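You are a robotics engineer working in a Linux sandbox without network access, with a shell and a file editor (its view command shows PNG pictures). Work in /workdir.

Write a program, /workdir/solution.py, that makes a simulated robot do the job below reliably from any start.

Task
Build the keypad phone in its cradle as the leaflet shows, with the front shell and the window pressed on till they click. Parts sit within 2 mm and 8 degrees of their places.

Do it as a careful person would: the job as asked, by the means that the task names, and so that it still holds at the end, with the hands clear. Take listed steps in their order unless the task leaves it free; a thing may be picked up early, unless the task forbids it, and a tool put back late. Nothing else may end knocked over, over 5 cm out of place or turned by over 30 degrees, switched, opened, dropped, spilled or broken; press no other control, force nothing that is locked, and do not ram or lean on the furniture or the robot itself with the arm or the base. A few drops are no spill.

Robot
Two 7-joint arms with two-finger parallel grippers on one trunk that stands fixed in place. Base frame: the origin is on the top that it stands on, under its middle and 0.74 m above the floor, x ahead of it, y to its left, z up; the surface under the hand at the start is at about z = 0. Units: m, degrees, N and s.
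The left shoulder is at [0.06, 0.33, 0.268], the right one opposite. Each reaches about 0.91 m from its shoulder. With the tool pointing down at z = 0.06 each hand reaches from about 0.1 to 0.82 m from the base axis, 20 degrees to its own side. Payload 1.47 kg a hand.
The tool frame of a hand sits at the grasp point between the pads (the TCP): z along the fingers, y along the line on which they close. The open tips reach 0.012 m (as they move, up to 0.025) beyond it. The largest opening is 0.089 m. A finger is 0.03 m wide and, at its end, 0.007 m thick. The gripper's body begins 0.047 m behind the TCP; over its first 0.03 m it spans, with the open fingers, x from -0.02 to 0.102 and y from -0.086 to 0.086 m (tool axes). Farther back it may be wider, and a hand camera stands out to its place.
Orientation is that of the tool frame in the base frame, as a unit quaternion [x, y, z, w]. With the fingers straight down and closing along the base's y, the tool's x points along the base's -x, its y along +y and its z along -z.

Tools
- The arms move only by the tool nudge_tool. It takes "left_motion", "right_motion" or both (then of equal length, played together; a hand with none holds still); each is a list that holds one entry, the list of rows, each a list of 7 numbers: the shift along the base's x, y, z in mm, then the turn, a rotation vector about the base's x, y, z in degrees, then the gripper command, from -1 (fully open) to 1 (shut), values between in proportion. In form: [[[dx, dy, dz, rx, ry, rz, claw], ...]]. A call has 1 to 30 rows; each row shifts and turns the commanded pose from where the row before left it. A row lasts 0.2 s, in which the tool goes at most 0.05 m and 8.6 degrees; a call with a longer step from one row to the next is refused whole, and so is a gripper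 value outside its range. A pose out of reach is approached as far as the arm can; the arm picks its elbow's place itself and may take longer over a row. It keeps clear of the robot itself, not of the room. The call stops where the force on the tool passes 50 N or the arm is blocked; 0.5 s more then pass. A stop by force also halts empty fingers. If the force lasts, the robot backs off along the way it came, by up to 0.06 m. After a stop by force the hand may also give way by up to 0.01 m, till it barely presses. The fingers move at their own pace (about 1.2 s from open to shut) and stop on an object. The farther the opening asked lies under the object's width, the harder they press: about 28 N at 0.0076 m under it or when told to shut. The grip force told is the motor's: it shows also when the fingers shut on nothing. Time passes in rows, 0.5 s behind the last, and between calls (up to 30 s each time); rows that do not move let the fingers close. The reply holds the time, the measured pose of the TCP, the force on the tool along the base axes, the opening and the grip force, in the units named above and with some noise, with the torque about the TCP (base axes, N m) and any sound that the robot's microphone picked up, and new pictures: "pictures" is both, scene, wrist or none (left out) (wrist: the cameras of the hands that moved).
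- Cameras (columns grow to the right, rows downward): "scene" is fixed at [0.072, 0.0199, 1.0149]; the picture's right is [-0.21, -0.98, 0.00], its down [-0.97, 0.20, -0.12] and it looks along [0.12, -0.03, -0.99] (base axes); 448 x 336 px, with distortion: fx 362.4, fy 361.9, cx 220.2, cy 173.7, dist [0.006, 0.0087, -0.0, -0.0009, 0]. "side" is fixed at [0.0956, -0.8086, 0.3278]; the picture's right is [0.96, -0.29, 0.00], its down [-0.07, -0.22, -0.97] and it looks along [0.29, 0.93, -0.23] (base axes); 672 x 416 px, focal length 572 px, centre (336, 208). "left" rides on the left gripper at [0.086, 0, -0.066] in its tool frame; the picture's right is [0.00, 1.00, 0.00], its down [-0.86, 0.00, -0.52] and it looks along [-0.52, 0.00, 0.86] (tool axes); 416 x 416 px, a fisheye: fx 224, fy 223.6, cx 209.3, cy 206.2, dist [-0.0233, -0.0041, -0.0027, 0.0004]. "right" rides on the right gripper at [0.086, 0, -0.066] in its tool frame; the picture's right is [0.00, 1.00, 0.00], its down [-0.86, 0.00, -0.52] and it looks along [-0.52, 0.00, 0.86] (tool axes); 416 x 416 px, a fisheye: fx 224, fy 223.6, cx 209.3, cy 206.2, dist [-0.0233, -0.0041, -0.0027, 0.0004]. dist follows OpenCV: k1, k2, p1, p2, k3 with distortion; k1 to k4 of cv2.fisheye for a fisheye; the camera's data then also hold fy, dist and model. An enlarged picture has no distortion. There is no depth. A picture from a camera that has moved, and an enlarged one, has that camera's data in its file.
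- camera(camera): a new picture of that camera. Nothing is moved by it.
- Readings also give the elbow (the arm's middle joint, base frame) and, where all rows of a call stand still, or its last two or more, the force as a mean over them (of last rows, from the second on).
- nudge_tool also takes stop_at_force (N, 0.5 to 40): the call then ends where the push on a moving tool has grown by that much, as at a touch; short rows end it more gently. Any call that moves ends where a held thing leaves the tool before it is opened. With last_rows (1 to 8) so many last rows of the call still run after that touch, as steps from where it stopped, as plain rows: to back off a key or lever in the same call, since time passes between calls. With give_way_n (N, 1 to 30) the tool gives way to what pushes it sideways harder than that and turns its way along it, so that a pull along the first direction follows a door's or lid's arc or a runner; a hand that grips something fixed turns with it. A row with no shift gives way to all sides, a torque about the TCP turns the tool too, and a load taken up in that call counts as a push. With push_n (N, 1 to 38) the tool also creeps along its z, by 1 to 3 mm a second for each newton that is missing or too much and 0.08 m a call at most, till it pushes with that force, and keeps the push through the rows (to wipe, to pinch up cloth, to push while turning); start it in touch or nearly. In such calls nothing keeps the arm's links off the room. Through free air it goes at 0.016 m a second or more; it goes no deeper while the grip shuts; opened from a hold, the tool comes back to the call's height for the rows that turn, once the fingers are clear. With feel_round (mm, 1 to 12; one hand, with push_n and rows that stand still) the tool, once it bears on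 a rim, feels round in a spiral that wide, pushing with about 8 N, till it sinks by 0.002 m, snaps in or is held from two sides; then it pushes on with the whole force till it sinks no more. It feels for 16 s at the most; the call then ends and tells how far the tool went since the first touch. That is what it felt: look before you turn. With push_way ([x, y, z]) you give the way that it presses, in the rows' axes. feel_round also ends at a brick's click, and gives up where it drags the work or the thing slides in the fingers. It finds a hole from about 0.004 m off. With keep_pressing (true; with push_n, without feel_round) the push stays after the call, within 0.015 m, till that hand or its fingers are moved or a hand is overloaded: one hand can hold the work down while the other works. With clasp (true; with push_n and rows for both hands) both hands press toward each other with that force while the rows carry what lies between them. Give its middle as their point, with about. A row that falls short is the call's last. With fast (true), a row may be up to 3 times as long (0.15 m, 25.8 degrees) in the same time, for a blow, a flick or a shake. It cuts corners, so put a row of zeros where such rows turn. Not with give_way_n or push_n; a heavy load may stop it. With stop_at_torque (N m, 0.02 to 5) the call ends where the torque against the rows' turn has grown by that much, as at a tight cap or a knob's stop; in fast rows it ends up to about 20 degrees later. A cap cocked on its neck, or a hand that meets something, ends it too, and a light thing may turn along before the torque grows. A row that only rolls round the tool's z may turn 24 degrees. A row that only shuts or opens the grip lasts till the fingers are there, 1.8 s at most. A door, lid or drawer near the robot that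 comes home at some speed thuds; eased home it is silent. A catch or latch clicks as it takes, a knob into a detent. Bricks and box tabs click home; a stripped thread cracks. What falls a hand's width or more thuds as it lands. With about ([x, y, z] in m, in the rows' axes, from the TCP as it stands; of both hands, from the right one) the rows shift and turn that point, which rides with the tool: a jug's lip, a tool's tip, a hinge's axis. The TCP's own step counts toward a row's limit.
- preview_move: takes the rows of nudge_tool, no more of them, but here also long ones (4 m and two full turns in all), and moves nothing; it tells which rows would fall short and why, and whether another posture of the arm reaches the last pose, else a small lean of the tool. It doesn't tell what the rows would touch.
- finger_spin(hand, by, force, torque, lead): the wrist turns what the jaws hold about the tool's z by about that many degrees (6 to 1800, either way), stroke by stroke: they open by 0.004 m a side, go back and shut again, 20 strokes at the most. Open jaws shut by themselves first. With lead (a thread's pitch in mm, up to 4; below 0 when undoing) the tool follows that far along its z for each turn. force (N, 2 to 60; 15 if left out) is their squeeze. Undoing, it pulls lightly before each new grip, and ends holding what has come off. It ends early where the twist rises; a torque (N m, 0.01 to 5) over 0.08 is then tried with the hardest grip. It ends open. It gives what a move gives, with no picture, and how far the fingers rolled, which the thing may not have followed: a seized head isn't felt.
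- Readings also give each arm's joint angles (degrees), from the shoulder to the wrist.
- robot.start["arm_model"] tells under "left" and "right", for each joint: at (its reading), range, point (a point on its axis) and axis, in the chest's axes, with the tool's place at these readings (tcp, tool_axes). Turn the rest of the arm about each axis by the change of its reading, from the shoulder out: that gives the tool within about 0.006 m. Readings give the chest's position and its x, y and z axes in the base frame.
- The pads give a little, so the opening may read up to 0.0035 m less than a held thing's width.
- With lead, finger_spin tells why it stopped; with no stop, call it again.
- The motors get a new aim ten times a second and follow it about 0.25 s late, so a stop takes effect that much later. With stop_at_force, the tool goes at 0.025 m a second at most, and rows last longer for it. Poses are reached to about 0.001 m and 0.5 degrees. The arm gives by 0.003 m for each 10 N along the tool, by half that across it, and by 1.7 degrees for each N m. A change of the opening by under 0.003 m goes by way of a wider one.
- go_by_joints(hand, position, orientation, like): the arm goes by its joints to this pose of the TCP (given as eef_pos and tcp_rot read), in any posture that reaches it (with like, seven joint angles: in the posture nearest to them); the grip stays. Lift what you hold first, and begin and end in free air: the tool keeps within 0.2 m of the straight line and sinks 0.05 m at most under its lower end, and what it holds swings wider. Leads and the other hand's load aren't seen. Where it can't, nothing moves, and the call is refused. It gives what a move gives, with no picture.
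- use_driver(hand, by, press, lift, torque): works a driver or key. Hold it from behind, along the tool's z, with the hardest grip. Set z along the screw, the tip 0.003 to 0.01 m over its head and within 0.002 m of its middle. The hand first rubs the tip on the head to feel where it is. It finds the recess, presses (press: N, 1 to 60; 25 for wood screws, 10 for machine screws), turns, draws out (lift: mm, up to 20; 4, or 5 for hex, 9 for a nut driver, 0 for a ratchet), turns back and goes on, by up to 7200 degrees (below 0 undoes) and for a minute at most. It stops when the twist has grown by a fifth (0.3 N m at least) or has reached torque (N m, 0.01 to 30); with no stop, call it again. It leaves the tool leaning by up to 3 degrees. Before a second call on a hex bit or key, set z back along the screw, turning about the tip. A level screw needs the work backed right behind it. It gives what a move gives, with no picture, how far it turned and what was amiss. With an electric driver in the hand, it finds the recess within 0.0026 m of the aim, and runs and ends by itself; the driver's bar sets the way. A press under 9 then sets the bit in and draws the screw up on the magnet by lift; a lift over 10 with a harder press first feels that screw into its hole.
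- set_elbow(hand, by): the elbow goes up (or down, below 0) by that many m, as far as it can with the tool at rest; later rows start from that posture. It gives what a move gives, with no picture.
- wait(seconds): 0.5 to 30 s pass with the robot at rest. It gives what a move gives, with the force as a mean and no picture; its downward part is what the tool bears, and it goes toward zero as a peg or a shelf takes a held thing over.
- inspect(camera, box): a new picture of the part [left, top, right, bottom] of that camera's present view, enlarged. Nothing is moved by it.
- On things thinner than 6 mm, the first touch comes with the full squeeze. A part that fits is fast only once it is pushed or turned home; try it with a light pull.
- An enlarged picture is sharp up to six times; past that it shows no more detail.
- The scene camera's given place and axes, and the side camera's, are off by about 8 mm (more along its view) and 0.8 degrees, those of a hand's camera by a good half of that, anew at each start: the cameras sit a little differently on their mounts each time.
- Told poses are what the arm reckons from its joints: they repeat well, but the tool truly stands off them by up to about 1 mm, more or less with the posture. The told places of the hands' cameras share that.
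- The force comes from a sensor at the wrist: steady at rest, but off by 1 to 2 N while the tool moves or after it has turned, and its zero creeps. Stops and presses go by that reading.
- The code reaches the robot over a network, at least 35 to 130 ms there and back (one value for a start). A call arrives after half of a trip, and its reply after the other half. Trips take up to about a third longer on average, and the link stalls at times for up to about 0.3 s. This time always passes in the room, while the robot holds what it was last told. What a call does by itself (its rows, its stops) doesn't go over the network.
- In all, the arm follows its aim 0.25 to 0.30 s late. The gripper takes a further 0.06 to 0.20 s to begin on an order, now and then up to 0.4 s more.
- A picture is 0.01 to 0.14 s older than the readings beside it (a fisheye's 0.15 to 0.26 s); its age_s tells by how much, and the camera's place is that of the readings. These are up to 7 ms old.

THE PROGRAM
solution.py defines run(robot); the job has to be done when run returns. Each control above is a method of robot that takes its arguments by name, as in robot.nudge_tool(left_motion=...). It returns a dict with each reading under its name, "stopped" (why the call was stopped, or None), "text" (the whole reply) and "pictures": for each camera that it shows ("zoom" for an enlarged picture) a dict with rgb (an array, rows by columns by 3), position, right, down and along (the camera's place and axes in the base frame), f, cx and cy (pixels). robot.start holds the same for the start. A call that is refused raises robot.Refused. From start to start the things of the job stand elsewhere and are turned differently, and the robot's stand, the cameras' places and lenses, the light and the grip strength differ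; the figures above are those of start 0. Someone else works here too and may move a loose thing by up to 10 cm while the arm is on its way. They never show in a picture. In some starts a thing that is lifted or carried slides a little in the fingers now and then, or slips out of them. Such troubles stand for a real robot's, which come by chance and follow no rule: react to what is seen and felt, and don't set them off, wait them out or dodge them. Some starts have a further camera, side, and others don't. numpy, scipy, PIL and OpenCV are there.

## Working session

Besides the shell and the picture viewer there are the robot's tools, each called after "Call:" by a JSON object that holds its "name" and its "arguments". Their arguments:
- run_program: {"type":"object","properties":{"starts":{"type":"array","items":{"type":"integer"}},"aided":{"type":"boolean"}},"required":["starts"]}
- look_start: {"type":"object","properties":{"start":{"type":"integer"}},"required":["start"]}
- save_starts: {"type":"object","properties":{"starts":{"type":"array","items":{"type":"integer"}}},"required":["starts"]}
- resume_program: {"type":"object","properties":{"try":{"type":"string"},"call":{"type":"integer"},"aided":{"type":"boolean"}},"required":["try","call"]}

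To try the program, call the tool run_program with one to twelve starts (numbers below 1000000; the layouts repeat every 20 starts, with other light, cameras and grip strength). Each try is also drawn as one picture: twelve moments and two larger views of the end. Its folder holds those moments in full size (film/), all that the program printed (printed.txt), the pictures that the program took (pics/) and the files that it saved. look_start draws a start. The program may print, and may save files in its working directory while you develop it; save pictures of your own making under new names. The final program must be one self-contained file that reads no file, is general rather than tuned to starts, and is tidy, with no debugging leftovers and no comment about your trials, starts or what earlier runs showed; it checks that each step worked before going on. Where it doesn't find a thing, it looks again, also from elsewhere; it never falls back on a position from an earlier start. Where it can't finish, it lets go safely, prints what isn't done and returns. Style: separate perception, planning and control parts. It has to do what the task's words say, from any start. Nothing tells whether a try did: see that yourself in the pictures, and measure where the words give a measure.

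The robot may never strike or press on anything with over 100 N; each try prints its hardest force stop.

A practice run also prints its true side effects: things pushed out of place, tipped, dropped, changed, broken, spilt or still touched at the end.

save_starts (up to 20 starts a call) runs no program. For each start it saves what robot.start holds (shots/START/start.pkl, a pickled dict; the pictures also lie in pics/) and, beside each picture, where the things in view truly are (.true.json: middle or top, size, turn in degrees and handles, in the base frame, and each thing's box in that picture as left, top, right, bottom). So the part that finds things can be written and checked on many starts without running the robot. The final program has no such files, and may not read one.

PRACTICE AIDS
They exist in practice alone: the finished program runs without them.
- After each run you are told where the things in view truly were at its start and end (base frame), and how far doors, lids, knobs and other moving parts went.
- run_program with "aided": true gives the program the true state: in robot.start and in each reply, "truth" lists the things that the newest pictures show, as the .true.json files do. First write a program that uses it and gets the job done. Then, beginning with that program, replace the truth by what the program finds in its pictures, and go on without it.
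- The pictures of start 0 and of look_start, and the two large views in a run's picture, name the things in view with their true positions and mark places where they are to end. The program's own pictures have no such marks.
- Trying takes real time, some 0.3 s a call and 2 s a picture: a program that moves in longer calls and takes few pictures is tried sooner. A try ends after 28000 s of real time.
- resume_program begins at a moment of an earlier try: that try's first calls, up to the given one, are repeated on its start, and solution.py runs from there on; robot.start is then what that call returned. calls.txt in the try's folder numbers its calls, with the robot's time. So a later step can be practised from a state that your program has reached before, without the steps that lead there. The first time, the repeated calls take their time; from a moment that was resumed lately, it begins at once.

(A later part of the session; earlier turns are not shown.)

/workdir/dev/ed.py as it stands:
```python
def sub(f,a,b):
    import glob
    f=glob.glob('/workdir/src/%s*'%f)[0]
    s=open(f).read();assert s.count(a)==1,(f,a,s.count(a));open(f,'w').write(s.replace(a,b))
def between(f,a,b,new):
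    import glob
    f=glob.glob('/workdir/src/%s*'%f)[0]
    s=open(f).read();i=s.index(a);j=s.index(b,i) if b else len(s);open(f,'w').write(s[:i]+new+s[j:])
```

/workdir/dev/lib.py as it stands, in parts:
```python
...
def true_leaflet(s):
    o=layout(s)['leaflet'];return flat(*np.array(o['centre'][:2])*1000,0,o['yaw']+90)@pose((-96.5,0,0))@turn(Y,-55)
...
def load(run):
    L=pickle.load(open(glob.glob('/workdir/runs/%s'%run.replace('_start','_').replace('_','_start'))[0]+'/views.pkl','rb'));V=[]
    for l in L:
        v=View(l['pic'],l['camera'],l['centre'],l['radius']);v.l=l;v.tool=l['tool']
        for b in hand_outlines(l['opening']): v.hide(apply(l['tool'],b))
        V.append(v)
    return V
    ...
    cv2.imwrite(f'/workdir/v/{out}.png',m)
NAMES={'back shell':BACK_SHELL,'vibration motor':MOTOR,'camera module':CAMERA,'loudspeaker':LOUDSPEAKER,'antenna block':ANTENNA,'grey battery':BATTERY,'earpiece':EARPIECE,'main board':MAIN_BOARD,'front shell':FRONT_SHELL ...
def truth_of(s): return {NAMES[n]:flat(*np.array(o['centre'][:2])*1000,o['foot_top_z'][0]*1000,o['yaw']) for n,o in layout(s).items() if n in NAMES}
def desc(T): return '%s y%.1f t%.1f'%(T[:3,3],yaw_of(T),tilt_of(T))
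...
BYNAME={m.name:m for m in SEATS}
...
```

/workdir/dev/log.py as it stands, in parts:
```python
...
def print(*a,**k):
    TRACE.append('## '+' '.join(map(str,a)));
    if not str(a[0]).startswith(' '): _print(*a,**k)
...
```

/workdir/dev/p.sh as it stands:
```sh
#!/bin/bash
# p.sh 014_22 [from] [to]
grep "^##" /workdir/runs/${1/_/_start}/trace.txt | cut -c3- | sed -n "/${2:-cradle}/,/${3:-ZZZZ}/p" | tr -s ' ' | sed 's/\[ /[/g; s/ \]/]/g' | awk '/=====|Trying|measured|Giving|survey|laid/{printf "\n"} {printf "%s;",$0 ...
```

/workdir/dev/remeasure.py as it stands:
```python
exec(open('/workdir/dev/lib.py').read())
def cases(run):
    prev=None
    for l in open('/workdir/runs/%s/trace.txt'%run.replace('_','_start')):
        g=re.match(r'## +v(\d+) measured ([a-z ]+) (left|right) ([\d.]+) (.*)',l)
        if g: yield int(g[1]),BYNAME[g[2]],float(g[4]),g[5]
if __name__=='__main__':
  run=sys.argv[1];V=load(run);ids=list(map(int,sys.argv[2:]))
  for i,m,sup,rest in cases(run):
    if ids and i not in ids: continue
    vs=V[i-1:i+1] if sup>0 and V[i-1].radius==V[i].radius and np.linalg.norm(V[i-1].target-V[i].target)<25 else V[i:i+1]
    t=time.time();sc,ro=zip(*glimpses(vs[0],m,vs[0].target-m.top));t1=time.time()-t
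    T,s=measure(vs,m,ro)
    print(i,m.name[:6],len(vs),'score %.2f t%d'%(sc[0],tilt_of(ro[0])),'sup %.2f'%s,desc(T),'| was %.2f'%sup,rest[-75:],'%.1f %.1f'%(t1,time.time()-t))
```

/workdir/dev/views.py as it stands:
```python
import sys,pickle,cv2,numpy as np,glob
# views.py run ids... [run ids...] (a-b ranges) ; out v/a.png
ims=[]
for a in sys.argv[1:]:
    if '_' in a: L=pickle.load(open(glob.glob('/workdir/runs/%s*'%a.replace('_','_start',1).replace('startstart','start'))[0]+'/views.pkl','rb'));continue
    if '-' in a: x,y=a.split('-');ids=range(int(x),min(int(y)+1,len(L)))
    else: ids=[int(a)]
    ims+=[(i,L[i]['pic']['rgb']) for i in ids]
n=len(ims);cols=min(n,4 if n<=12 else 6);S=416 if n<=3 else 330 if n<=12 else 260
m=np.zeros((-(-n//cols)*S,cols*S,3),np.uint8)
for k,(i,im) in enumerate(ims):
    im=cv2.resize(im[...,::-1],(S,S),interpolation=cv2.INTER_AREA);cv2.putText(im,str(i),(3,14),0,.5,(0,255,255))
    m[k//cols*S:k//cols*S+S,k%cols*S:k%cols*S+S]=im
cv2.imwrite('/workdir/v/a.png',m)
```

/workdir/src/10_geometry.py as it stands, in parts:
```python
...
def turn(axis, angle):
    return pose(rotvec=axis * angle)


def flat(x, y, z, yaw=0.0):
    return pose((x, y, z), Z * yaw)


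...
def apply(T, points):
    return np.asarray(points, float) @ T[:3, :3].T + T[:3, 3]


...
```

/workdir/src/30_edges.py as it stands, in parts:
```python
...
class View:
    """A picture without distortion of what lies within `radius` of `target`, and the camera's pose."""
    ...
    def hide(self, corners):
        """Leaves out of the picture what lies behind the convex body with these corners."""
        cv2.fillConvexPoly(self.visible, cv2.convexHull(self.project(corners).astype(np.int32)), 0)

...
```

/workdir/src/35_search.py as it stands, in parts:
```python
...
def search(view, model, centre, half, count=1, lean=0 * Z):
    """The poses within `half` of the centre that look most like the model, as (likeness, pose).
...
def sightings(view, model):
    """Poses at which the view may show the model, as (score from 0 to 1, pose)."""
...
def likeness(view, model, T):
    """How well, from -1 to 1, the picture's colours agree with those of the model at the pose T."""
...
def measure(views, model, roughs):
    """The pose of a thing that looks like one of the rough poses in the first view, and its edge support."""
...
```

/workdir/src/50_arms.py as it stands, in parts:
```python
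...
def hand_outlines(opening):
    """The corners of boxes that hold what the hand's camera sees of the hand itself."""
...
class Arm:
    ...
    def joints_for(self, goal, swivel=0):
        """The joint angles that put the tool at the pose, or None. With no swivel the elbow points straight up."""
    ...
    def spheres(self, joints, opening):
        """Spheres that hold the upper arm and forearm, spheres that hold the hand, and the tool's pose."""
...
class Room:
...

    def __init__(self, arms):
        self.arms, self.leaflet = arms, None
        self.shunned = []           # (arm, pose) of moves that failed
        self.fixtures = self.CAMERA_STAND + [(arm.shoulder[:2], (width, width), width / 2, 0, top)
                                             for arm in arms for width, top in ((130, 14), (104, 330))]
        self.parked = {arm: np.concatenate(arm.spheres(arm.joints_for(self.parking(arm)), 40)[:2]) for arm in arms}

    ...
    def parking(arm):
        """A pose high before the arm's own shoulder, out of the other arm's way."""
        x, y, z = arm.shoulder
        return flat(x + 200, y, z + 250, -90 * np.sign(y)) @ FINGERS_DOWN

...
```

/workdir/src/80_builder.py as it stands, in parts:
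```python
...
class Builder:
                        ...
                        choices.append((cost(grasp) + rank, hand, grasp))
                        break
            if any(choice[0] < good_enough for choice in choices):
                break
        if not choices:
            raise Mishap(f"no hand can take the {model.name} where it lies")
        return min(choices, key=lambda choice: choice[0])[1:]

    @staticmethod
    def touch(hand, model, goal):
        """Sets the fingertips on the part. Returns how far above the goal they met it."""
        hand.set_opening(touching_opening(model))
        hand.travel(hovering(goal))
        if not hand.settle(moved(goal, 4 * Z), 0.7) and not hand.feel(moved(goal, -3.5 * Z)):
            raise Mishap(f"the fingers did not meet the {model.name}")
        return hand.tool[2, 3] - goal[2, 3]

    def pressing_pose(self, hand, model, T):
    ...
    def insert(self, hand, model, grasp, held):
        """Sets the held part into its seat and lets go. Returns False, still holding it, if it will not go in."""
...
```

```bash
cd /workdir
cat > /tmp/e.py <<'EOF'
exec(open('/workdir/dev/ed.py').read())
between('50','    def __init__(self, arms):\n        self.arms, self.leaflet','    @staticmethod\n    def parking','''    SHOULDER = [(3, 84, -10, 53), (-30, 57, 52, 74), (-93, 0, 115, 103)]     # spheres, with y toward the trunk

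    def __init__(self, arms):
        self.arms, self.leaflet = arms, None
        self.shunned = []           # (arm, pose) of moves that failed
        self.fixtures = self.CAMERA_STAND + [(arm.shoulder[:2], (136, 136), 68, 0, arm.shoulder[2]) for arm in arms]
        self.parked = {}
        for arm in arms:
            shoulder = np.multiply(self.SHOULDER, (1, -np.sign(arm.shoulder[1]), 1, 1)) + np.r_[arm.shoulder, 0]
            self.parked[arm] = np.vstack([shoulder, *arm.spheres(arm.joints_for(self.parking(arm)), 40)[:2]])

''')
sub('50','700)]\n\n    SHOULDER','700)]\n    SHOULDER')
EOF
python3 /tmp/e.py; (python3 dev/planall.py 16 15 7 11 10 17 4 5 13 1 > /tmp/a.txt &) ; python3 dev/planall.py 0 2 3 6 8 9 12 14 18 19 > /tmp/b.txt; sleep 20; cat /tmp/a.txt /tmp/b.txt | sed 's/ w[0-9]* b[0-9.]* d[0-9.]* o[-0-9]* p0//g'
```

```text
16 20 vib l>r w13 b4.0 d0.0 o12 p22 ASIDE | cam l>l w9 b4.0 d3.4 o9 p8 | lou l>l | ant r>r | bat l>l | mai l>l | ear l>l | dis l>l | key l>l w39 b4.2 d3.1 o9 p15 | fro l>l | dis l>l
15 25 vib l>l | cam l>r w9 b3.3 d0.0 o-11 p45 ASIDE | lou l>l | ant r>r | bat r>r | mai l>l | ear r>r | dis l>l | key l>l | fro l>l | dis l>l
7 19 vib l>r w6 b4.2 d2.3 o-12 p15 | cam l>l w9 b4.0 d3.4 o9 p8 | lou l>l | ant l>l w22 b4.0 d0.0 o12 p22 ASIDE | bat l>l | mai l>l | ear l>l | dis l>l w41 b4.2 d0.0 o-1 p8 ASIDE | key l>r w33 b4.2 d0.6 o-9 p15 | fro l>l | dis l>l
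11 16 vib l>l | cam l>l w9 b4.0 d3.4 o9 p8 | lou r>r | ant l>l w7 b3.3 d0.0 o-11 p45 ASIDE | bat l>l | mai l>l | ear l>l w6 b3.2 d1.8 o12 p15 | dis l>l | key l>l w33 b4.2 d0.6 o-9 p15 | fro l>l | dis l>l
10 13 vib l>l | cam l>l w9 b4.0 d3.4 o9 p8 | lou r>r | ant l>l | bat l>r w34 b3.7 d2.8 o7 p8 | mai l>l | ear l>l | dis l>l | key l>l w33 b4.2 d0.6 o5 p8 | fro l>l | dis l>l
17 19 vib l>l w6 b4.2 d2.3 o12 p15 | cam l>l | lou l>l | ant l>l w7 b3.9 d2.8 o11 p15 | bat l>l ASIDE | mai l>l | ear l>l ASIDE | dis r>r | key l>l | fro l>l | dis r>r
4 13 vib r>r | cam r>r w9 b4.0 d3.4 o9 p8 | lou l>r w22 b3.7 d2.3 o7 p8 | ant r>r | bat l>l | mai l>l | ear l>l | dis l>l | key l>l | fro l>l | dis l>l
5 17 vib l>l | cam l>r w9 b4.0 d3.4 o9 p8 | lou l>l w14 b1.1 d0.0 o-9 p45 ASIDE | ant r>r | bat l>l | mai l>l | ear l>l | dis l>l | key l>l | fro l>l | dis l>l
13 16 vib l>l | cam l>r w9 b3.9 d2.8 o11 p15 | lou l>l | ant l>r w22 b3.9 d0.0 o-11 p15 ASIDE | bat l>l | mai l>l | ear l>l | dis l>l | key l>l | fro l>l | dis l>l
1 17 vib l>l | cam l>l w9 b4.0 d3.4 o9 p8 | lou l>l ASIDE | ant l>l | bat r>r | mai l>l | ear l>l ASIDE | dis l>l | key l>l | fro r>r | dis l>l
0 15 vib l>l | cam l>l w9 b4.0 d3.4 o9 p8 | lou l>l | ant r>r | bat l>l ASIDE | mai l>l | ear l>l | dis l>l | key l>l | fro l>l | dis l>l
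2 15 vib l>l | cam l>l w9 b4.0 d3.4 o9 p8 | lou l>l | ant l>l | bat r>r | mai l>l | ear l>l | dis l>l | key l>l | fro l>l | dis l>l
3 16 vib r>r | cam l>l w9 b4.0 d3.4 o9 p8 | lou r>r w22 b3.7 d2.3 o7 p8 | ant l>l w7 b3.9 d2.8 o-11 p15 | bat l>l w34 b3.9 d2.8 o11 p15 | mai l>l | ear l>l | dis l>l | key l>l | fro l>l | dis l>l
6 19 vib l>l | cam l>l w9 b4.0 d3.4 o9 p8 | lou r>r | ant l>l ASIDE | bat l>l | mai l>l | ear l>l ASIDE | dis l>l | key l>l w33 b4.2 d0.6 o5 p8 | fro l>l | dis l>l
8 15 vib l>l | cam l>l w9 b4.0 d3.4 o9 p8 | lou l>l | ant l>l | bat r>r | mai l>l | ear l>l | dis l>l | key l>l | fro l>l | dis l>l
9 14 vib l>l | cam l>l w9 b4.0 d3.4 o9 p8 | lou l>r w22 b3.9 d2.3 o11 p15 | ant r>r | bat l>l | mai l>l | ear l>l | dis l>l | key l>l w33 b4.2 d0.6 o5 p8 | fro l>l | dis l>l
12 15 vib l>l | cam l>l w9 b4.0 d3.4 o9 p8 | lou l>l | ant l>l ASIDE | bat l>l | mai l>l | ear l>l | dis l>l | key l>l | fro l>l | dis l>l
14 14 vib l>l | cam l>l w9 b4.0 d3.4 o9 p8 | lou l>l | ant l>l | bat l>l | mai l>l | ear l>l | dis l>l | key l>l | fro l>l | dis l>l
18 16 vib l>l | cam l>l w9 b4.0 d3.4 o9 p8 | lou l>l | no hand can take the antenna block where it lies | bat l>l | mai l>l | ear l>l | dis l>l | key l>l w33 b4.2 d0.6 o5 p8 | fro l>l | dis l>l
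19 16 vib l>l | cam l>l w9 b4.0 d3.4 o9 p8 | lou l>r w14 b3.9 d0.0 o11 p15 ASIDE | ant l>l | bat l>l | mai l>l | ear l>l | dis l>l | key l>l | fro l>l | dis l>l
```

```bash
cd /workdir && W=420 dev/p.sh 019_25 "= loud" "= ante"; W=420 dev/p.sh 019_35 "= came" "= loud" | sed 's/! go_by_joints was refused: it found no way there; n;/R/g'; W=420 dev/p.sh 019_31 "= ante" "= batt"; W=420 dev/p.sh 019_31 "= earp" "= disp"; python3 -c "
exec(open('/workdir/dev/lib.py').read())
for m,T in truth_of(5).items(): print(m.name,desc(T))
print(desc(true_leaflet(5)))"
```

```text
 ===== loudspeaker t=251 real 755;
 v62 measured loudspeaker right 0.89 [296.9 182.8 5.5] y25.7 t25.6 TRUE 298,182,7 y-154 t25; plan right cost 10.1 w14 bite 4.2 drop 0.0 off -0 tilt 26 None; v63 confirm 0.88 [-0.2 -0.4 0.1]; feel True [0.5 0.3 0.9]; grip 14.0 16N ; feel True [-0.3 -0. 4.6];
 laid down loudspeaker;
 v65 measured loudspeaker right 0.95 [210.6 21.3 0.] y25.2 t0.0 TRUE 211,22,3 y-155 t0; plan right cost 2.5 w22 bite 4.2 drop 1.8 off 4 tilt 0 180; touch -0.1; v66 confirm 1.00 [0.6 0.2 -0.1]; settle False 4 [-0.2 -0.3 0.1]; grip 21.8 16N ; v67 in hand 1.00 [-0.2 0.1 0. 0. 0.1 -0.1] TRUE 292,-4,40 y-90 t0 exp [292. -3.9 39.9]; v68 seat 0.88 [0.4 0.2 -0.]; settle False 3 [0.1 0.2 0.5]; v69 confirm 0.61 [-0.2 0.1 -0.8]
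 ===== antenna block t=346 real 853;


 ===== camera module t=184 real 647; R creep right [210.2 189.2 79.7] y90.0 t179.8 [67.8 217. 72.8] y60.2 t165.0; R ! the right arm cannot get past the robot itself; R creep right [156.2 201.6 68.8] y33.2 t173.2 [75.2 214.8 72.8] y86.7 t165.0; ! go_by_joints was r
 v53 measured camera module right 1.00 [74.9 231.8 0.] y59.0 t0.0 TRUE 75,232,3 y149 t0; plan right cost 14.5 w9 bite 4.0 drop 0.0 off 12 tilt 22 None; R creep right [155.8 201.6 68.6] y33.2 t173.2 [76.3 234.2 63.] y59.0 t158.0; R ! the right arm cannot get past the robot itself;
 Trying again: the right arm cannot get past the robot itself.; R creep right [189.3 226.4 70.3] y0.0 t180.0 [146.5 163.1 92.4] y-2.9 t165.0; R ! the right arm cannot get past the robot itself; R creep right [290. 0.4 73.6] y0.0 t179.9 [82.3 216.7 67.8] y116.3 t16
 v54 measured camera module right 1.00 [74.7 231.6 0.] y59.0 t0.0 TRUE 75,232,3 y149 t0; plan right cost 14.5 w9 bite 4.0 drop 0.0 off 12 tilt 22 None; R creep right [97.8 212.4 61.6] y135.1 t167.1 [72.4 233.1 63.] y149.0 t158.0; R ! the right arm cannot get past the robot itself;
 Trying again: the right arm cannot get past the robot itself.; R creep right [93.5 215.3 60.5] y143.1 t165.8 [42.9 121.1 70.] y0.0 t180.0; R ! the right arm cannot get past the robot itself; R creep right [93.5 215.3 60.5] y143.1 t165.8 [102.4 120. 70.] y0.0 t180
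 v55 measured camera module left 1.00 [75. 231.7 0.] y59.0 t0.0 TRUE 75,232,3 y149 t0; plan right cost 15.8 w9 bite 4.0 drop 0.0 off 12 tilt 22 None; R creep right [259.7 -329.9 517.6] y126.9 t179.7 [75.9 234.3 63.] y71.0 t158.0; R R ! the right arm cannot get pas
 Trying again: the right arm cannot get past the robot itself.; R creep right [186.3 202.6 69.8] y0.0 t179.9 [130.8 149.7 92.4] y-14.8 t165.0; R ! the right arm cannot get past the robot itself; R creep right [151.3 172. 76.5] y-53.1 t173.6 [67.6 204.2 111.3] y75.
 v56 measured camera module right 1.00 [74.9 231.8 0.] y58.9 t0.0 TRUE 75,232,3 y149 t0; plan right cost 15.8 w9 bite 4.0 drop 0.0 off 12 tilt 22 None; R creep right [103.7 200.6 65.4] y137.6 t158.0 [72.9 233.7 63.] y136.9 t158.0; R crept [-2. -0. 2. 1. -1. -0. 0.]; v57 confirm 1.00 [-0.2 0.1 -0.1]; feel True [0.7 
 laid down camera module;
 v59 measured camera module right 1.00 [212.9 -79.6 0.] y47.4 t0.0 TRUE 213,-79,3 y137 t0; plan right cost 5.7 w9 bite 4.0 drop 3.4 off 9 tilt 8 180; touch 0.2; v60 confirm 1.00 [-0.3 0.4 0.1]; settle False 3 [-0.1 -0. -0.1]; grip 8.7 21N ; v61 in hand 0.44 [-2. 0.2 -0.1 -0.2 -0.1 -1.5] TRUE 301,-124,39 y180 t0 exp [300.6 -124.1 38.5]; v62 seat 0.76 [-0.3 -0.2 0.]; settle False 1 [-0.1 -0.1 0.1]; v63 confirm 1.00 [-0
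 ===== loudspeaker t=394 real 879;


 ===== antenna block t=321 real 813;
 v69 measured antenna block right 0.99 [98.2 21.6 0.] y151.4 t0.0 TRUE 99,22,3 y-28 t0; plan right cost 20.0 w7 bite 3.3 drop 0.0 off -11 tilt 45 None; v70 confirm 1.00 [0.4 0.4 0.]; feel True [0.7 0.7 1.5]; grip 6.8 5N ; feel True [-0.2 -0.3 3.9];
 laid down antenna block;
 v72 measured antenna block right 1.00 [162.1 -80.4 0.] y91.5 t0.0 TRUE 162,-81,3 y-88 t0; plan right cost 2.3 w7 bite 4.2 drop 2.3 off 0 tilt 0 0; touch 0.2; v73 confirm 1.00 [-0.1 -0. -0.1]; settle False 2 [0.1 0. 0.1]; grip 6.8 6N ; v74 in hand 0.86 [-0.2 -0. -0. -0. -0.2 0.2] TRUE 243,-31,40 y90 t0 exp [242.8 -30.7 39.9]; v75 seat 0.86 [-0.3 -0.1 -0.1]; settle False 1 [-0.1 0.1 -0.2]; v76 confirm 1.00 [0.8 0.1 -0
 ===== battery t=431 real 933;


 ===== earpiece t=546 real 1071;
 v96 measured earpiece right 0.81 [102.4 -197.1 0.] y116.5 t0.0 TRUE 102,-197,2 y117 t0; plan left cost 9.5 w6 bite 3.2 drop 1.8 off 12 tilt 15 0; touch -0.6; v97 confirm 1.00 [0.3 0.1 0.1]; settle False 1 [-0.3 -0.3 0.]; grip 6.0 22N ; v98 in hand 1.00 [0.1 0.1 -0. 0.1 0.4 0.3] TRUE 242,-129,38 y-90 t0 exp [243. -128.5 37.5]; v99 seat 0.62 [-0. 0.8 0.]; settle False 7 [0.2 -0.2 0.3]; v100 confirm 0.89 [0. -0.1 -0.3]
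 ===== display t=616 real 1153;

antenna block [252. 237.   5.] y3.0 t0.0
loudspeaker [298. 182.   0.] y-154.0 t0.0
camera module [195. 271.   5.] y-169.0 t0.0
vibration motor [143.  50.   0.] y168.0 t0.0
battery [379. -18.   0.] y-160.0 t0.0
main board [316. 287.  12.] y-64.0 t0.0
key mat [ 304. -297.   12.] y-58.0 t0.0
display [ 259. -225.   12.] y-58.0 t0.0
earpiece [153.  21.   0.] y-67.0 t0.0
front shell [ 389. -197.    5.] y-58.0 t0.0
display window [ 316. -195.   12.] y-58.0 t0.0
back shell [293.  20.  12.] y-90.0 t0.0
[515.22 -46.76   0.  ] y7.0 t55.0
```

```bash
cd /workdir && python3 dev/views.py 019_39 75 019_33 115-116 019_24 85 019_27 68-71; grep -n "antenna" runs/019_start27/trace.txt | head -5 | cut -c1-200
```

```text
203:##    ===== antenna block t=359 real 884
206:##    v74 measured antenna block right 0.51 NONE near [110.  21.   5.] TRUE 108,20,3 y41 t0
210:##    v86 measured antenna block right 0.52 NONE near [107.  20.   5.] TRUE 108,20,3 y41 t0
213:##    v87 measured antenna block right 0.00 NONE near [-105.  194.    5.] TRUE 108,20,3 y41 t0
216:##    v88 measured antenna block left 0.00 NONE near [ 204. -142.    5.] TRUE 108,20,3 y41 t0
```

View /workdir/v/a.png

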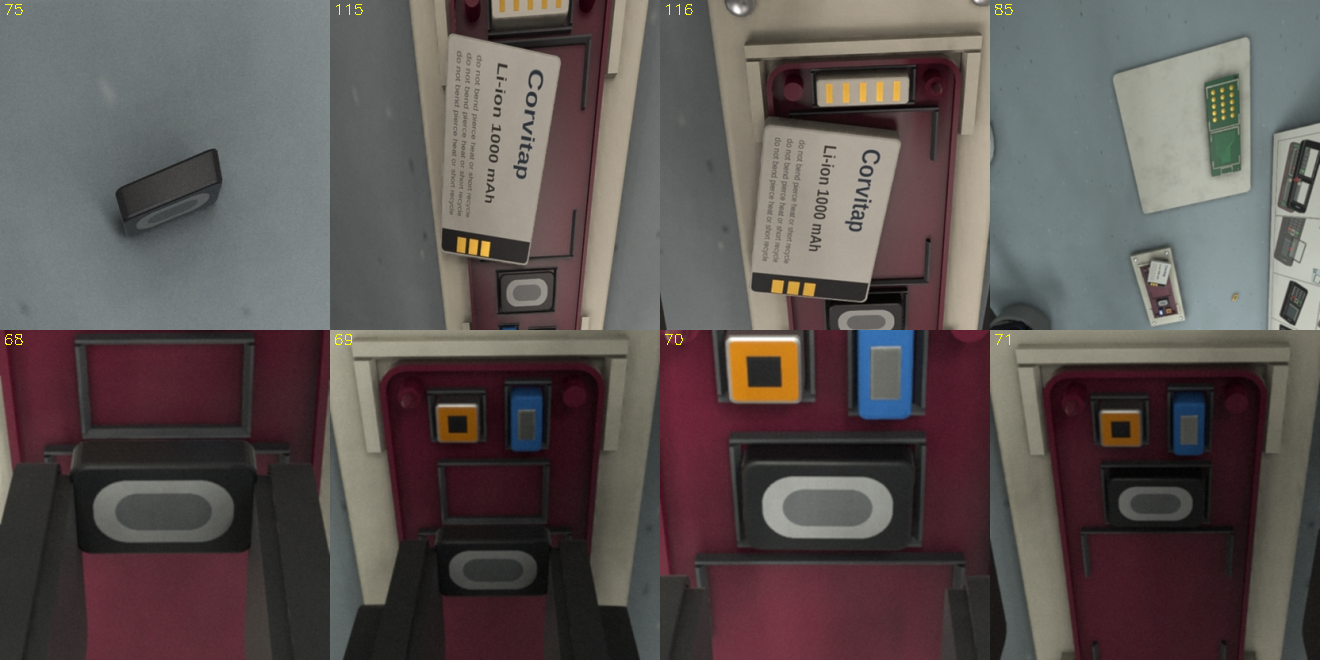

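```bash
cd /workdir && cat > dev/mkcases.py <<'EOF'
# collects all measure cases with truth into dev/cases.pkl
exec(open('/workdir/dev/remeasure.py').read().split('if __name__')[0])
import os
TN={'battery':'grey battery','display':'small display'}
C=pickle.load(open('/workdir/dev/cases.pkl','rb')) if os.path.exists('/workdir/dev/cases.pkl') else {}
for d in sys.argv[1:]:
    run=os.path.basename(d).replace('_start','_')
    if not os.path.exists(d+'/views.pkl'): continue
    L=pickle.load(open(d+'/views.pkl','rb'));nn=0;prev=-1
    for i,m,sup,rest in cases(run):
        ids=[i]
        while ids[0]-1>prev and len(ids)<3 and L[ids[0]-1]['radius']==L[i]['radius'] and np.linalg.norm(L[ids[0]-1]['centre']-L[i]['centre'])<35: ids.insert(0,ids[0]-1)
        prev=i
        o=L[i]['truth'].get(TN.get(m.name,m.name))
        if o is None: continue
        there=np.linalg.norm(1000*np.array(o['centre'][:2])-L[ids[0]]['centre'][:2])<20
        if not there:
            nn+=1
            if nn>14: continue
        C[run,i]=dict(model=m.name,views=[{k:v for k,v in L[j].items() if k not in('truth','fits')} for j in ids],true=o,there=there,was=(sup,rest))
pickle.dump(C,open('/workdir/dev/cases.pkl','wb'));print(len(C),sum(c['there'] for c in C.values()))
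EOF
python3 dev/mkcases.py runs/018_* runs/019_*; cat >> dev/lib.py <<'EOF'
def mkview(l):
    v=View(l['pic'],l['camera'],l['centre'],l['radius']);v.l=l;v.tool=l['tool']
    for b in hand_outlines(l['opening']): v.hide(apply(l['tool'],b))
    return v
def all_cases():
    for k,c in pickle.load(open('/workdir/dev/cases.pkl','rb')).items():
        c['m']=BYNAME[c['model']];c['key']=k;yield c
EOF
cat > /tmp/s.py <<'EOF'
exec(open('/workdir/dev/lib.py').read())
import collections
S=collections.defaultdict(list)
for c in all_cases():
    g=re.match(r'\[(.*)\] y(\S+) t(\S+)',c['was'][1])
    if g and float(g[3])==0:
        T=flat(*map(float,g[1].split()),float(g[2]));m=c['m'];V=[mkview(l) for l in c['views']]
        S[m.name].append([c['was'][0],np.mean([likeness(v,m,T) for v in V]),np.mean([likeness(v,m,T)-likeness(v,m,T@turn(Z,180)) for v in V])])
for n,a in S.items(): print(n,len(a),*[np.sort(x)[[0,1,2,len(a)//2]] for x in np.array(a).T])
c=[c for c in all_cases() if c['key']==('019_39',75)][0];print(c['true'])
EOF
python3 /tmp/s.py
```

```text
314 219
vibration motor 27 [0.74 0.79 0.82 0.98] [0.75 0.75 0.81 0.9 ] [-0. -0. -0.  0.]
camera module 21 [0.73 0.74 0.75 1.  ] [0.67 0.73 0.75 0.84] [-0. -0. -0.  0.]
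loudspeaker 16 [0.71 0.82 0.87 0.94] [0.55 0.81 0.85 0.92] [-0. -0. -0.  0.]
antenna block 17 [0.79 0.96 0.97 0.99] [0.63 0.64 0.64 0.74] [-0. -0. -0.  0.]
battery 17 [0.56 0.86 0.89 0.97] [0.8  0.81 0.82 0.84] [0.86 0.87 0.89 0.94]
main board 16 [0.81 0.88 0.89 0.91] [0.5  0.56 0.57 0.62] [0.29 0.34 0.36 0.44]
earpiece 15 [0.67 0.68 0.71 0.78] [0.64 0.71 0.71 0.86] [-0. -0. -0. -0.]
display 14 [0.66 0.67 0.68 0.73] [0.69 0.69 0.73 0.85] [0.21 0.26 0.26 0.31]
key mat 19 [0.69 0.7  0.7  0.79] [0.66 0.67 0.67 0.72] [0.21 0.21 0.21 0.23]
front shell 13 [0.79 0.79 0.84 0.88] [0.53 0.64 0.71 0.73] [-0.01  0.01  0.01  0.02]
display window 15 [0.71 0.74 0.76 0.96] [0.23 0.31 0.33 0.41] [-0. -0. -0.  0.]
{'name': 'loudspeaker', 'centre': [0.186, 0.208, 0.007], 'size': [0.014, 0.022, 0.005], 'yaw': -26.0, 'tilt': 90, 'foot_top_z': [0.0, 0.014]}
```

```bash
cd /workdir && cat > /tmp/s.py <<'EOF'
exec(open('/workdir/dev/lib.py').read())
c=[c for c in all_cases() if c['key']==('019_33',116)][0];print(c['true']);V=[mkview(l) for l in c['views']];m=c['m']
print(V[0].target)
def peaks_of(scores, points, apart, count):
    scores = np.where(scores >= cv2.dilate(scores, np.ones((5,5))), scores, -1)
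    for _ in range(count):
        peak = np.unravel_index(np.argmax(scores), scores.shape)
        yield scores[peak], peak
        scores = np.where(np.linalg.norm(points - points[peak], axis=2) < 3, -1, scores)
for h in (14,24):
  for s,T in search(V[0],m,V[0].target-m.top,h,4): print(h,round(s,2),desc(T),'->',[(desc(a),round(b,2)) for a,b in [measure(V,m,[T])]])
exec(open('/workdir/src/35_search.py').read())
V=load('019_24')
for i in list(range(85,95))+list(range(101,111)):
    v=V[i]
    if v.radius<150: print(i,v.target[:2],[(round(s,2),T[:2,3].round().tolist()) for s,T in sightings(v,m)])
EOF
python3 /tmp/s.py | sed 's/np.float64//g'
```

```text
{'name': 'grey battery', 'centre': [0.281, 0.034, 0.018], 'size': [0.053, 0.034, 0.005], 'yaw': -100.0, 'tilt': 1, 'foot_top_z': [0.015, 0.022]}
[280.74  33.48  17.  ]
14 0.77 [282.05  42.66  12.  ] y78.0 t0.0 -> [('[281.97  40.86  16.04] y79.9 t1.3', (0.56))]
14 0.75 [280.74  33.48  12.  ] y-102.0 t0.0 -> [('[280.67  33.58  16.12] y-100.1 t1.5', (0.88))]
14 0.54 [288.61  32.17  12.  ] y-108.0 t0.0 -> [('[286.74  31.49  14.62] y-107.0 t10.3', (0.3))]
14 0.36 [266.31  19.05  12.  ] y-48.0 t0.0 -> [('[269.64  22.69   7.13] y-43.7 t47.5', (0.17))]
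24 0.77 [282.05  42.66  12.  ] y78.0 t0.0 -> [('[281.97  40.86  16.04] y79.9 t1.3', (0.56))]
24 0.75 [280.74  33.48  12.  ] y-102.0 t0.0 -> [('[280.67  33.58  16.12] y-100.1 t1.5', (0.88))]
24 0.54 [288.61  32.17  12.  ] y-108.0 t0.0 -> [('[286.74  31.49  14.62] y-107.0 t10.3', (0.3))]
24 0.52 [283.36  54.47  12.  ] y-6.0 t0.0 -> [('[283.87  58.14   8.39] y-179.9 t1.1', (0.32))]
86 [159.42  18.89] [((0.38), [72.0, -12.0]), ((0.31), [247.0, 62.0]), ((0.25), [82.0, 16.0]), ((0.2), [249.0, 87.0])]
87 [159.42 148.89] [((0.17), [69.0, 55.0])]
88 [159.42 278.89] [((0.48), [97.0, 355.0]), ((0.43), [64.0, 287.0]), ((0.41), [99.0, 306.0]), ((0.34), [148.0, 349.0])]
89 [314.42  18.89] [((0.5), [296.0, -59.0]), ((0.61), [297.0, 58.0]), ((0.42), [248.0, 1.0]), ((0.38), [247.0, 43.0])]
90 [314.42 148.89] [((0.47), [317.0, 219.0]), ((0.49), [389.0, 207.0]), ((0.46), [316.0, 186.0]), ((0.44), [366.0, 178.0])]
91 [314.42 278.89] [((0.5), [343.0, 308.0]), ((0.5), [388.0, 307.0]), ((0.49), [389.0, 209.0]), ((0.44), [389.0, 256.0])]
92 [469.42  18.89] [((0.55), [560.0, -11.0]), ((0.52), [564.0, 74.0]), ((0.49), [497.0, -66.0]), ((0.48), [503.0, -33.0])]
93 [469.42 148.89] [((0.47), [390.0, 177.0]), ((0.46), [389.0, 207.0]), ((0.45), [390.0, 244.0]), ((0.46), [561.0, 56.0])]
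94 [469.42 278.89] [((0.51), [385.0, 307.0]), ((0.5), [389.0, 216.0]), ((0.49), [390.0, 254.0]), ((0.41), [471.0, 273.0])]
102 [-55.  70.] [((0.47), [39.0, -16.0]), ((0.47), [-30.0, 80.0]), ((0.46), [-30.0, 140.0]), ((0.4), [41.0, 147.0])]
103 [-55. 200.] [((0.44), [-145.0, 110.0]), ((0.42), [38.0, 216.0]), ((0.49), [-96.0, 168.0]), ((0.47), [-144.0, 159.0])]
104 [-55. 330.] [((0.27), [-148.0, 423.0]), ((0.3), [23.0, 390.0]), ((0.31), [-145.0, 291.0]), ((0.4), [41.0, 290.0])]
105 [100.  70.] [((0.39), [67.0, -14.0]), ((0.38), [9.0, 34.0]), ((0.33), [69.0, 17.0]), ((0.38), [9.0, -24.0])]
106 [100. 200.] [((0.45), [47.0, 200.0]), ((0.45), [17.0, 190.0]), ((0.39), [85.0, 283.0]), ((0.36), [73.0, 220.0])]
107 [100. 330.] [((0.47), [96.0, 354.0]), ((0.46), [84.0, 387.0]), ((0.42), [94.0, 304.0]), ((0.42), [82.0, 270.0])]
108 [255.  70.] [((0.63), [302.0, 56.0]), ((0.45), [338.0, -24.0]), ((0.45), [337.0, 14.0]), ((0.41), [269.0, 122.0])]
109 [255. 200.] [((0.49), [314.0, 218.0]), ((0.49), [315.0, 253.0]), ((0.49), [314.0, 185.0]), ((0.5), [345.0, 178.0])]
110 [255. 330.] [((0.5), [315.0, 265.0]), ((0.49), [316.0, 301.0]), ((0.5), [348.0, 308.0]), ((0.33), [326.0, 239.0])]
```

```bash
cd /workdir && grep -h -o "stopped[^;]*" runs/01[5-9]_*/trace.txt | sed 's/[0-9.]\+/N/g; s/left\|right/X/g' | cut -c1-70 | sort | uniq -c | sort -rn | head; for f in runs/01[5-9]_*/trace.txt; do grep -B3 -A2 "passed\|limit\|overload" $f | cut -c1-230 | sed "s/^/${f:5:11} /"; done | head -50; ls runs/019_start36
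```

```text
    861 stopped in row N (X hand): the force on the tool changed by as much as
      5 stopped in row N (X hand): the held thing X the tool
      5 stopped (X hand): the held thing X the tool
      4 stopped in row N (X hand): the force on the tool passed its limit at N
015_start24 240 r nudge [  0.1   0.4 -16.3] {'stop_at_force': 3} pos [285.5 -23.7  46.4] F [0.2, -0.1, 0.3] open 6.5/0.4 g6  
015_start24 242 r nudge [ 0.  0. -4.] {'stop_at_force': 3} pos [286.  -22.9  44.1] F [-2.6, -5.6, 21.2] open 6.5/0.4 g6  
015_start24 ##    feel False [0.3 0.7 1.4]
015_start24 243 r nudge [0. 0. 0.]  pos [285.3 -23.7  45. ] F [-0.1, 0.3, 0.5] open 10.0/10.4 g0 stopped in row 2 (right hand): the force on the tool passed its limit at 50 
015_start24 244 r nudge [ 0.  0. 18.]  pos [285.3 -24.1  62.4] F [-0.1, -0.2, -0.1] open 10.0/10.4 g0  
015_start24 ##    v58 confirm 0.70 [-0.1 -0.6 -1.3]
015_start28 248 l nudge [-0.3  0.2  0.1] {'stop_at_force': 4} pos [286.5  75.8  47.5] F [0.1, -0.3, 0.1] open 6.5/0.4 g6  
015_start28 250 l nudge [ 0.  0. -4.] {'stop_at_force': 3} pos [286.4  75.7  45. ] F [-0.7, 1.0, 3.5] open 6.5/0.4 g7  
015_start28 ##    feel False [-0.1 -0.3  1.6]
015_start28 252 l nudge [0. 0. 0.]  pos [285.9  76.2  45.5] F [0.3, -0.4, 0.3] open 10.1/10.4 g0 stopped in row 3 (left hand): the force on the tool passed its limit at 50  
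015_start28 253 l nudge [ 0.   0.  17.5]  pos [285.6  76.2  62.8] F [-0.1, 0.1, 0.0] open 10.1/10.4 g0  
015_start28 ##    v57 confirm 0.62 [-0.1 -0.4  0.8]
015_start29 ##    v56 in hand 0.88 [-0.1  0.2 -0.   0.   0.2 -0.1] TRUE 235,-74,39 y90 t0 exp [235.1 -74.1  39. ]
015_start29 ##    v57 seat 0.64 [ 0.1 -0.1  0. ]
015_start29 249 r nudge [ -0.1   0.1 -16.2] {'stop_at_force': 3} pos [235.3 -73.4  46.9] F [0.0, 0.2, -0.1] open 6.4/0.4 g22  
015_start29 250 r nudge [ 0.  0. -4.] {'stop_at_force': 3} pos [235.4 -73.9  43.9] F [0.1, 0.1, 0.4] open 6.4/0.4 g23 stopped in row 5 (right hand): the force on the tool passed its limit at 50 
015_start29 ##    feel True [ 0.3 -0.3  1.1]
015_start29 252 r nudge [0. 0. 0.]  pos [235.2 -74.2  44.2] F [0.1, 0.4, 0.2] open 9.9/10.4 g0  
019_start36 422 r nudge [0. 0. 0.]  pos [235.3 -61.9  62.9] F [0.1, -0.2, 0.0] open 0.0/0.0 g22  
019_start36 423 r go_by [0 0 0]  pos [237.9 -74.1  62.6] F [0.1, 0.1, 0.0] open 0.0/0.0 g23  
019_start36 425 r nudge [  0.    0.  -15.7] {'stop_at_force': 3} pos [237.6 -73.7  47.8] F [-0.1, 0.1, -0.1] open 0.0/0.0 g23  
019_start36 427 r nudge [ 0.   0.  -7.5] {'stop_at_force': 3} pos [238.2 -73.1  43.5] F [0.0, 0.6, 0.1] open 3.5/0.0 g1 stopped in row 8 (right hand): the force on the tool passed its limit at 50 
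019_start36 ##    touch 0.2
019_start36 428 r nudge [ 0.   0.  19.5]  pos [238.4 -73.   62.7] F [0.3, -0.1, -0.2] open 0.0/0.0 g0  
calls.txt
film
film.png
pics
printed.txt
solution.py
trace.txt
views.pkl
```

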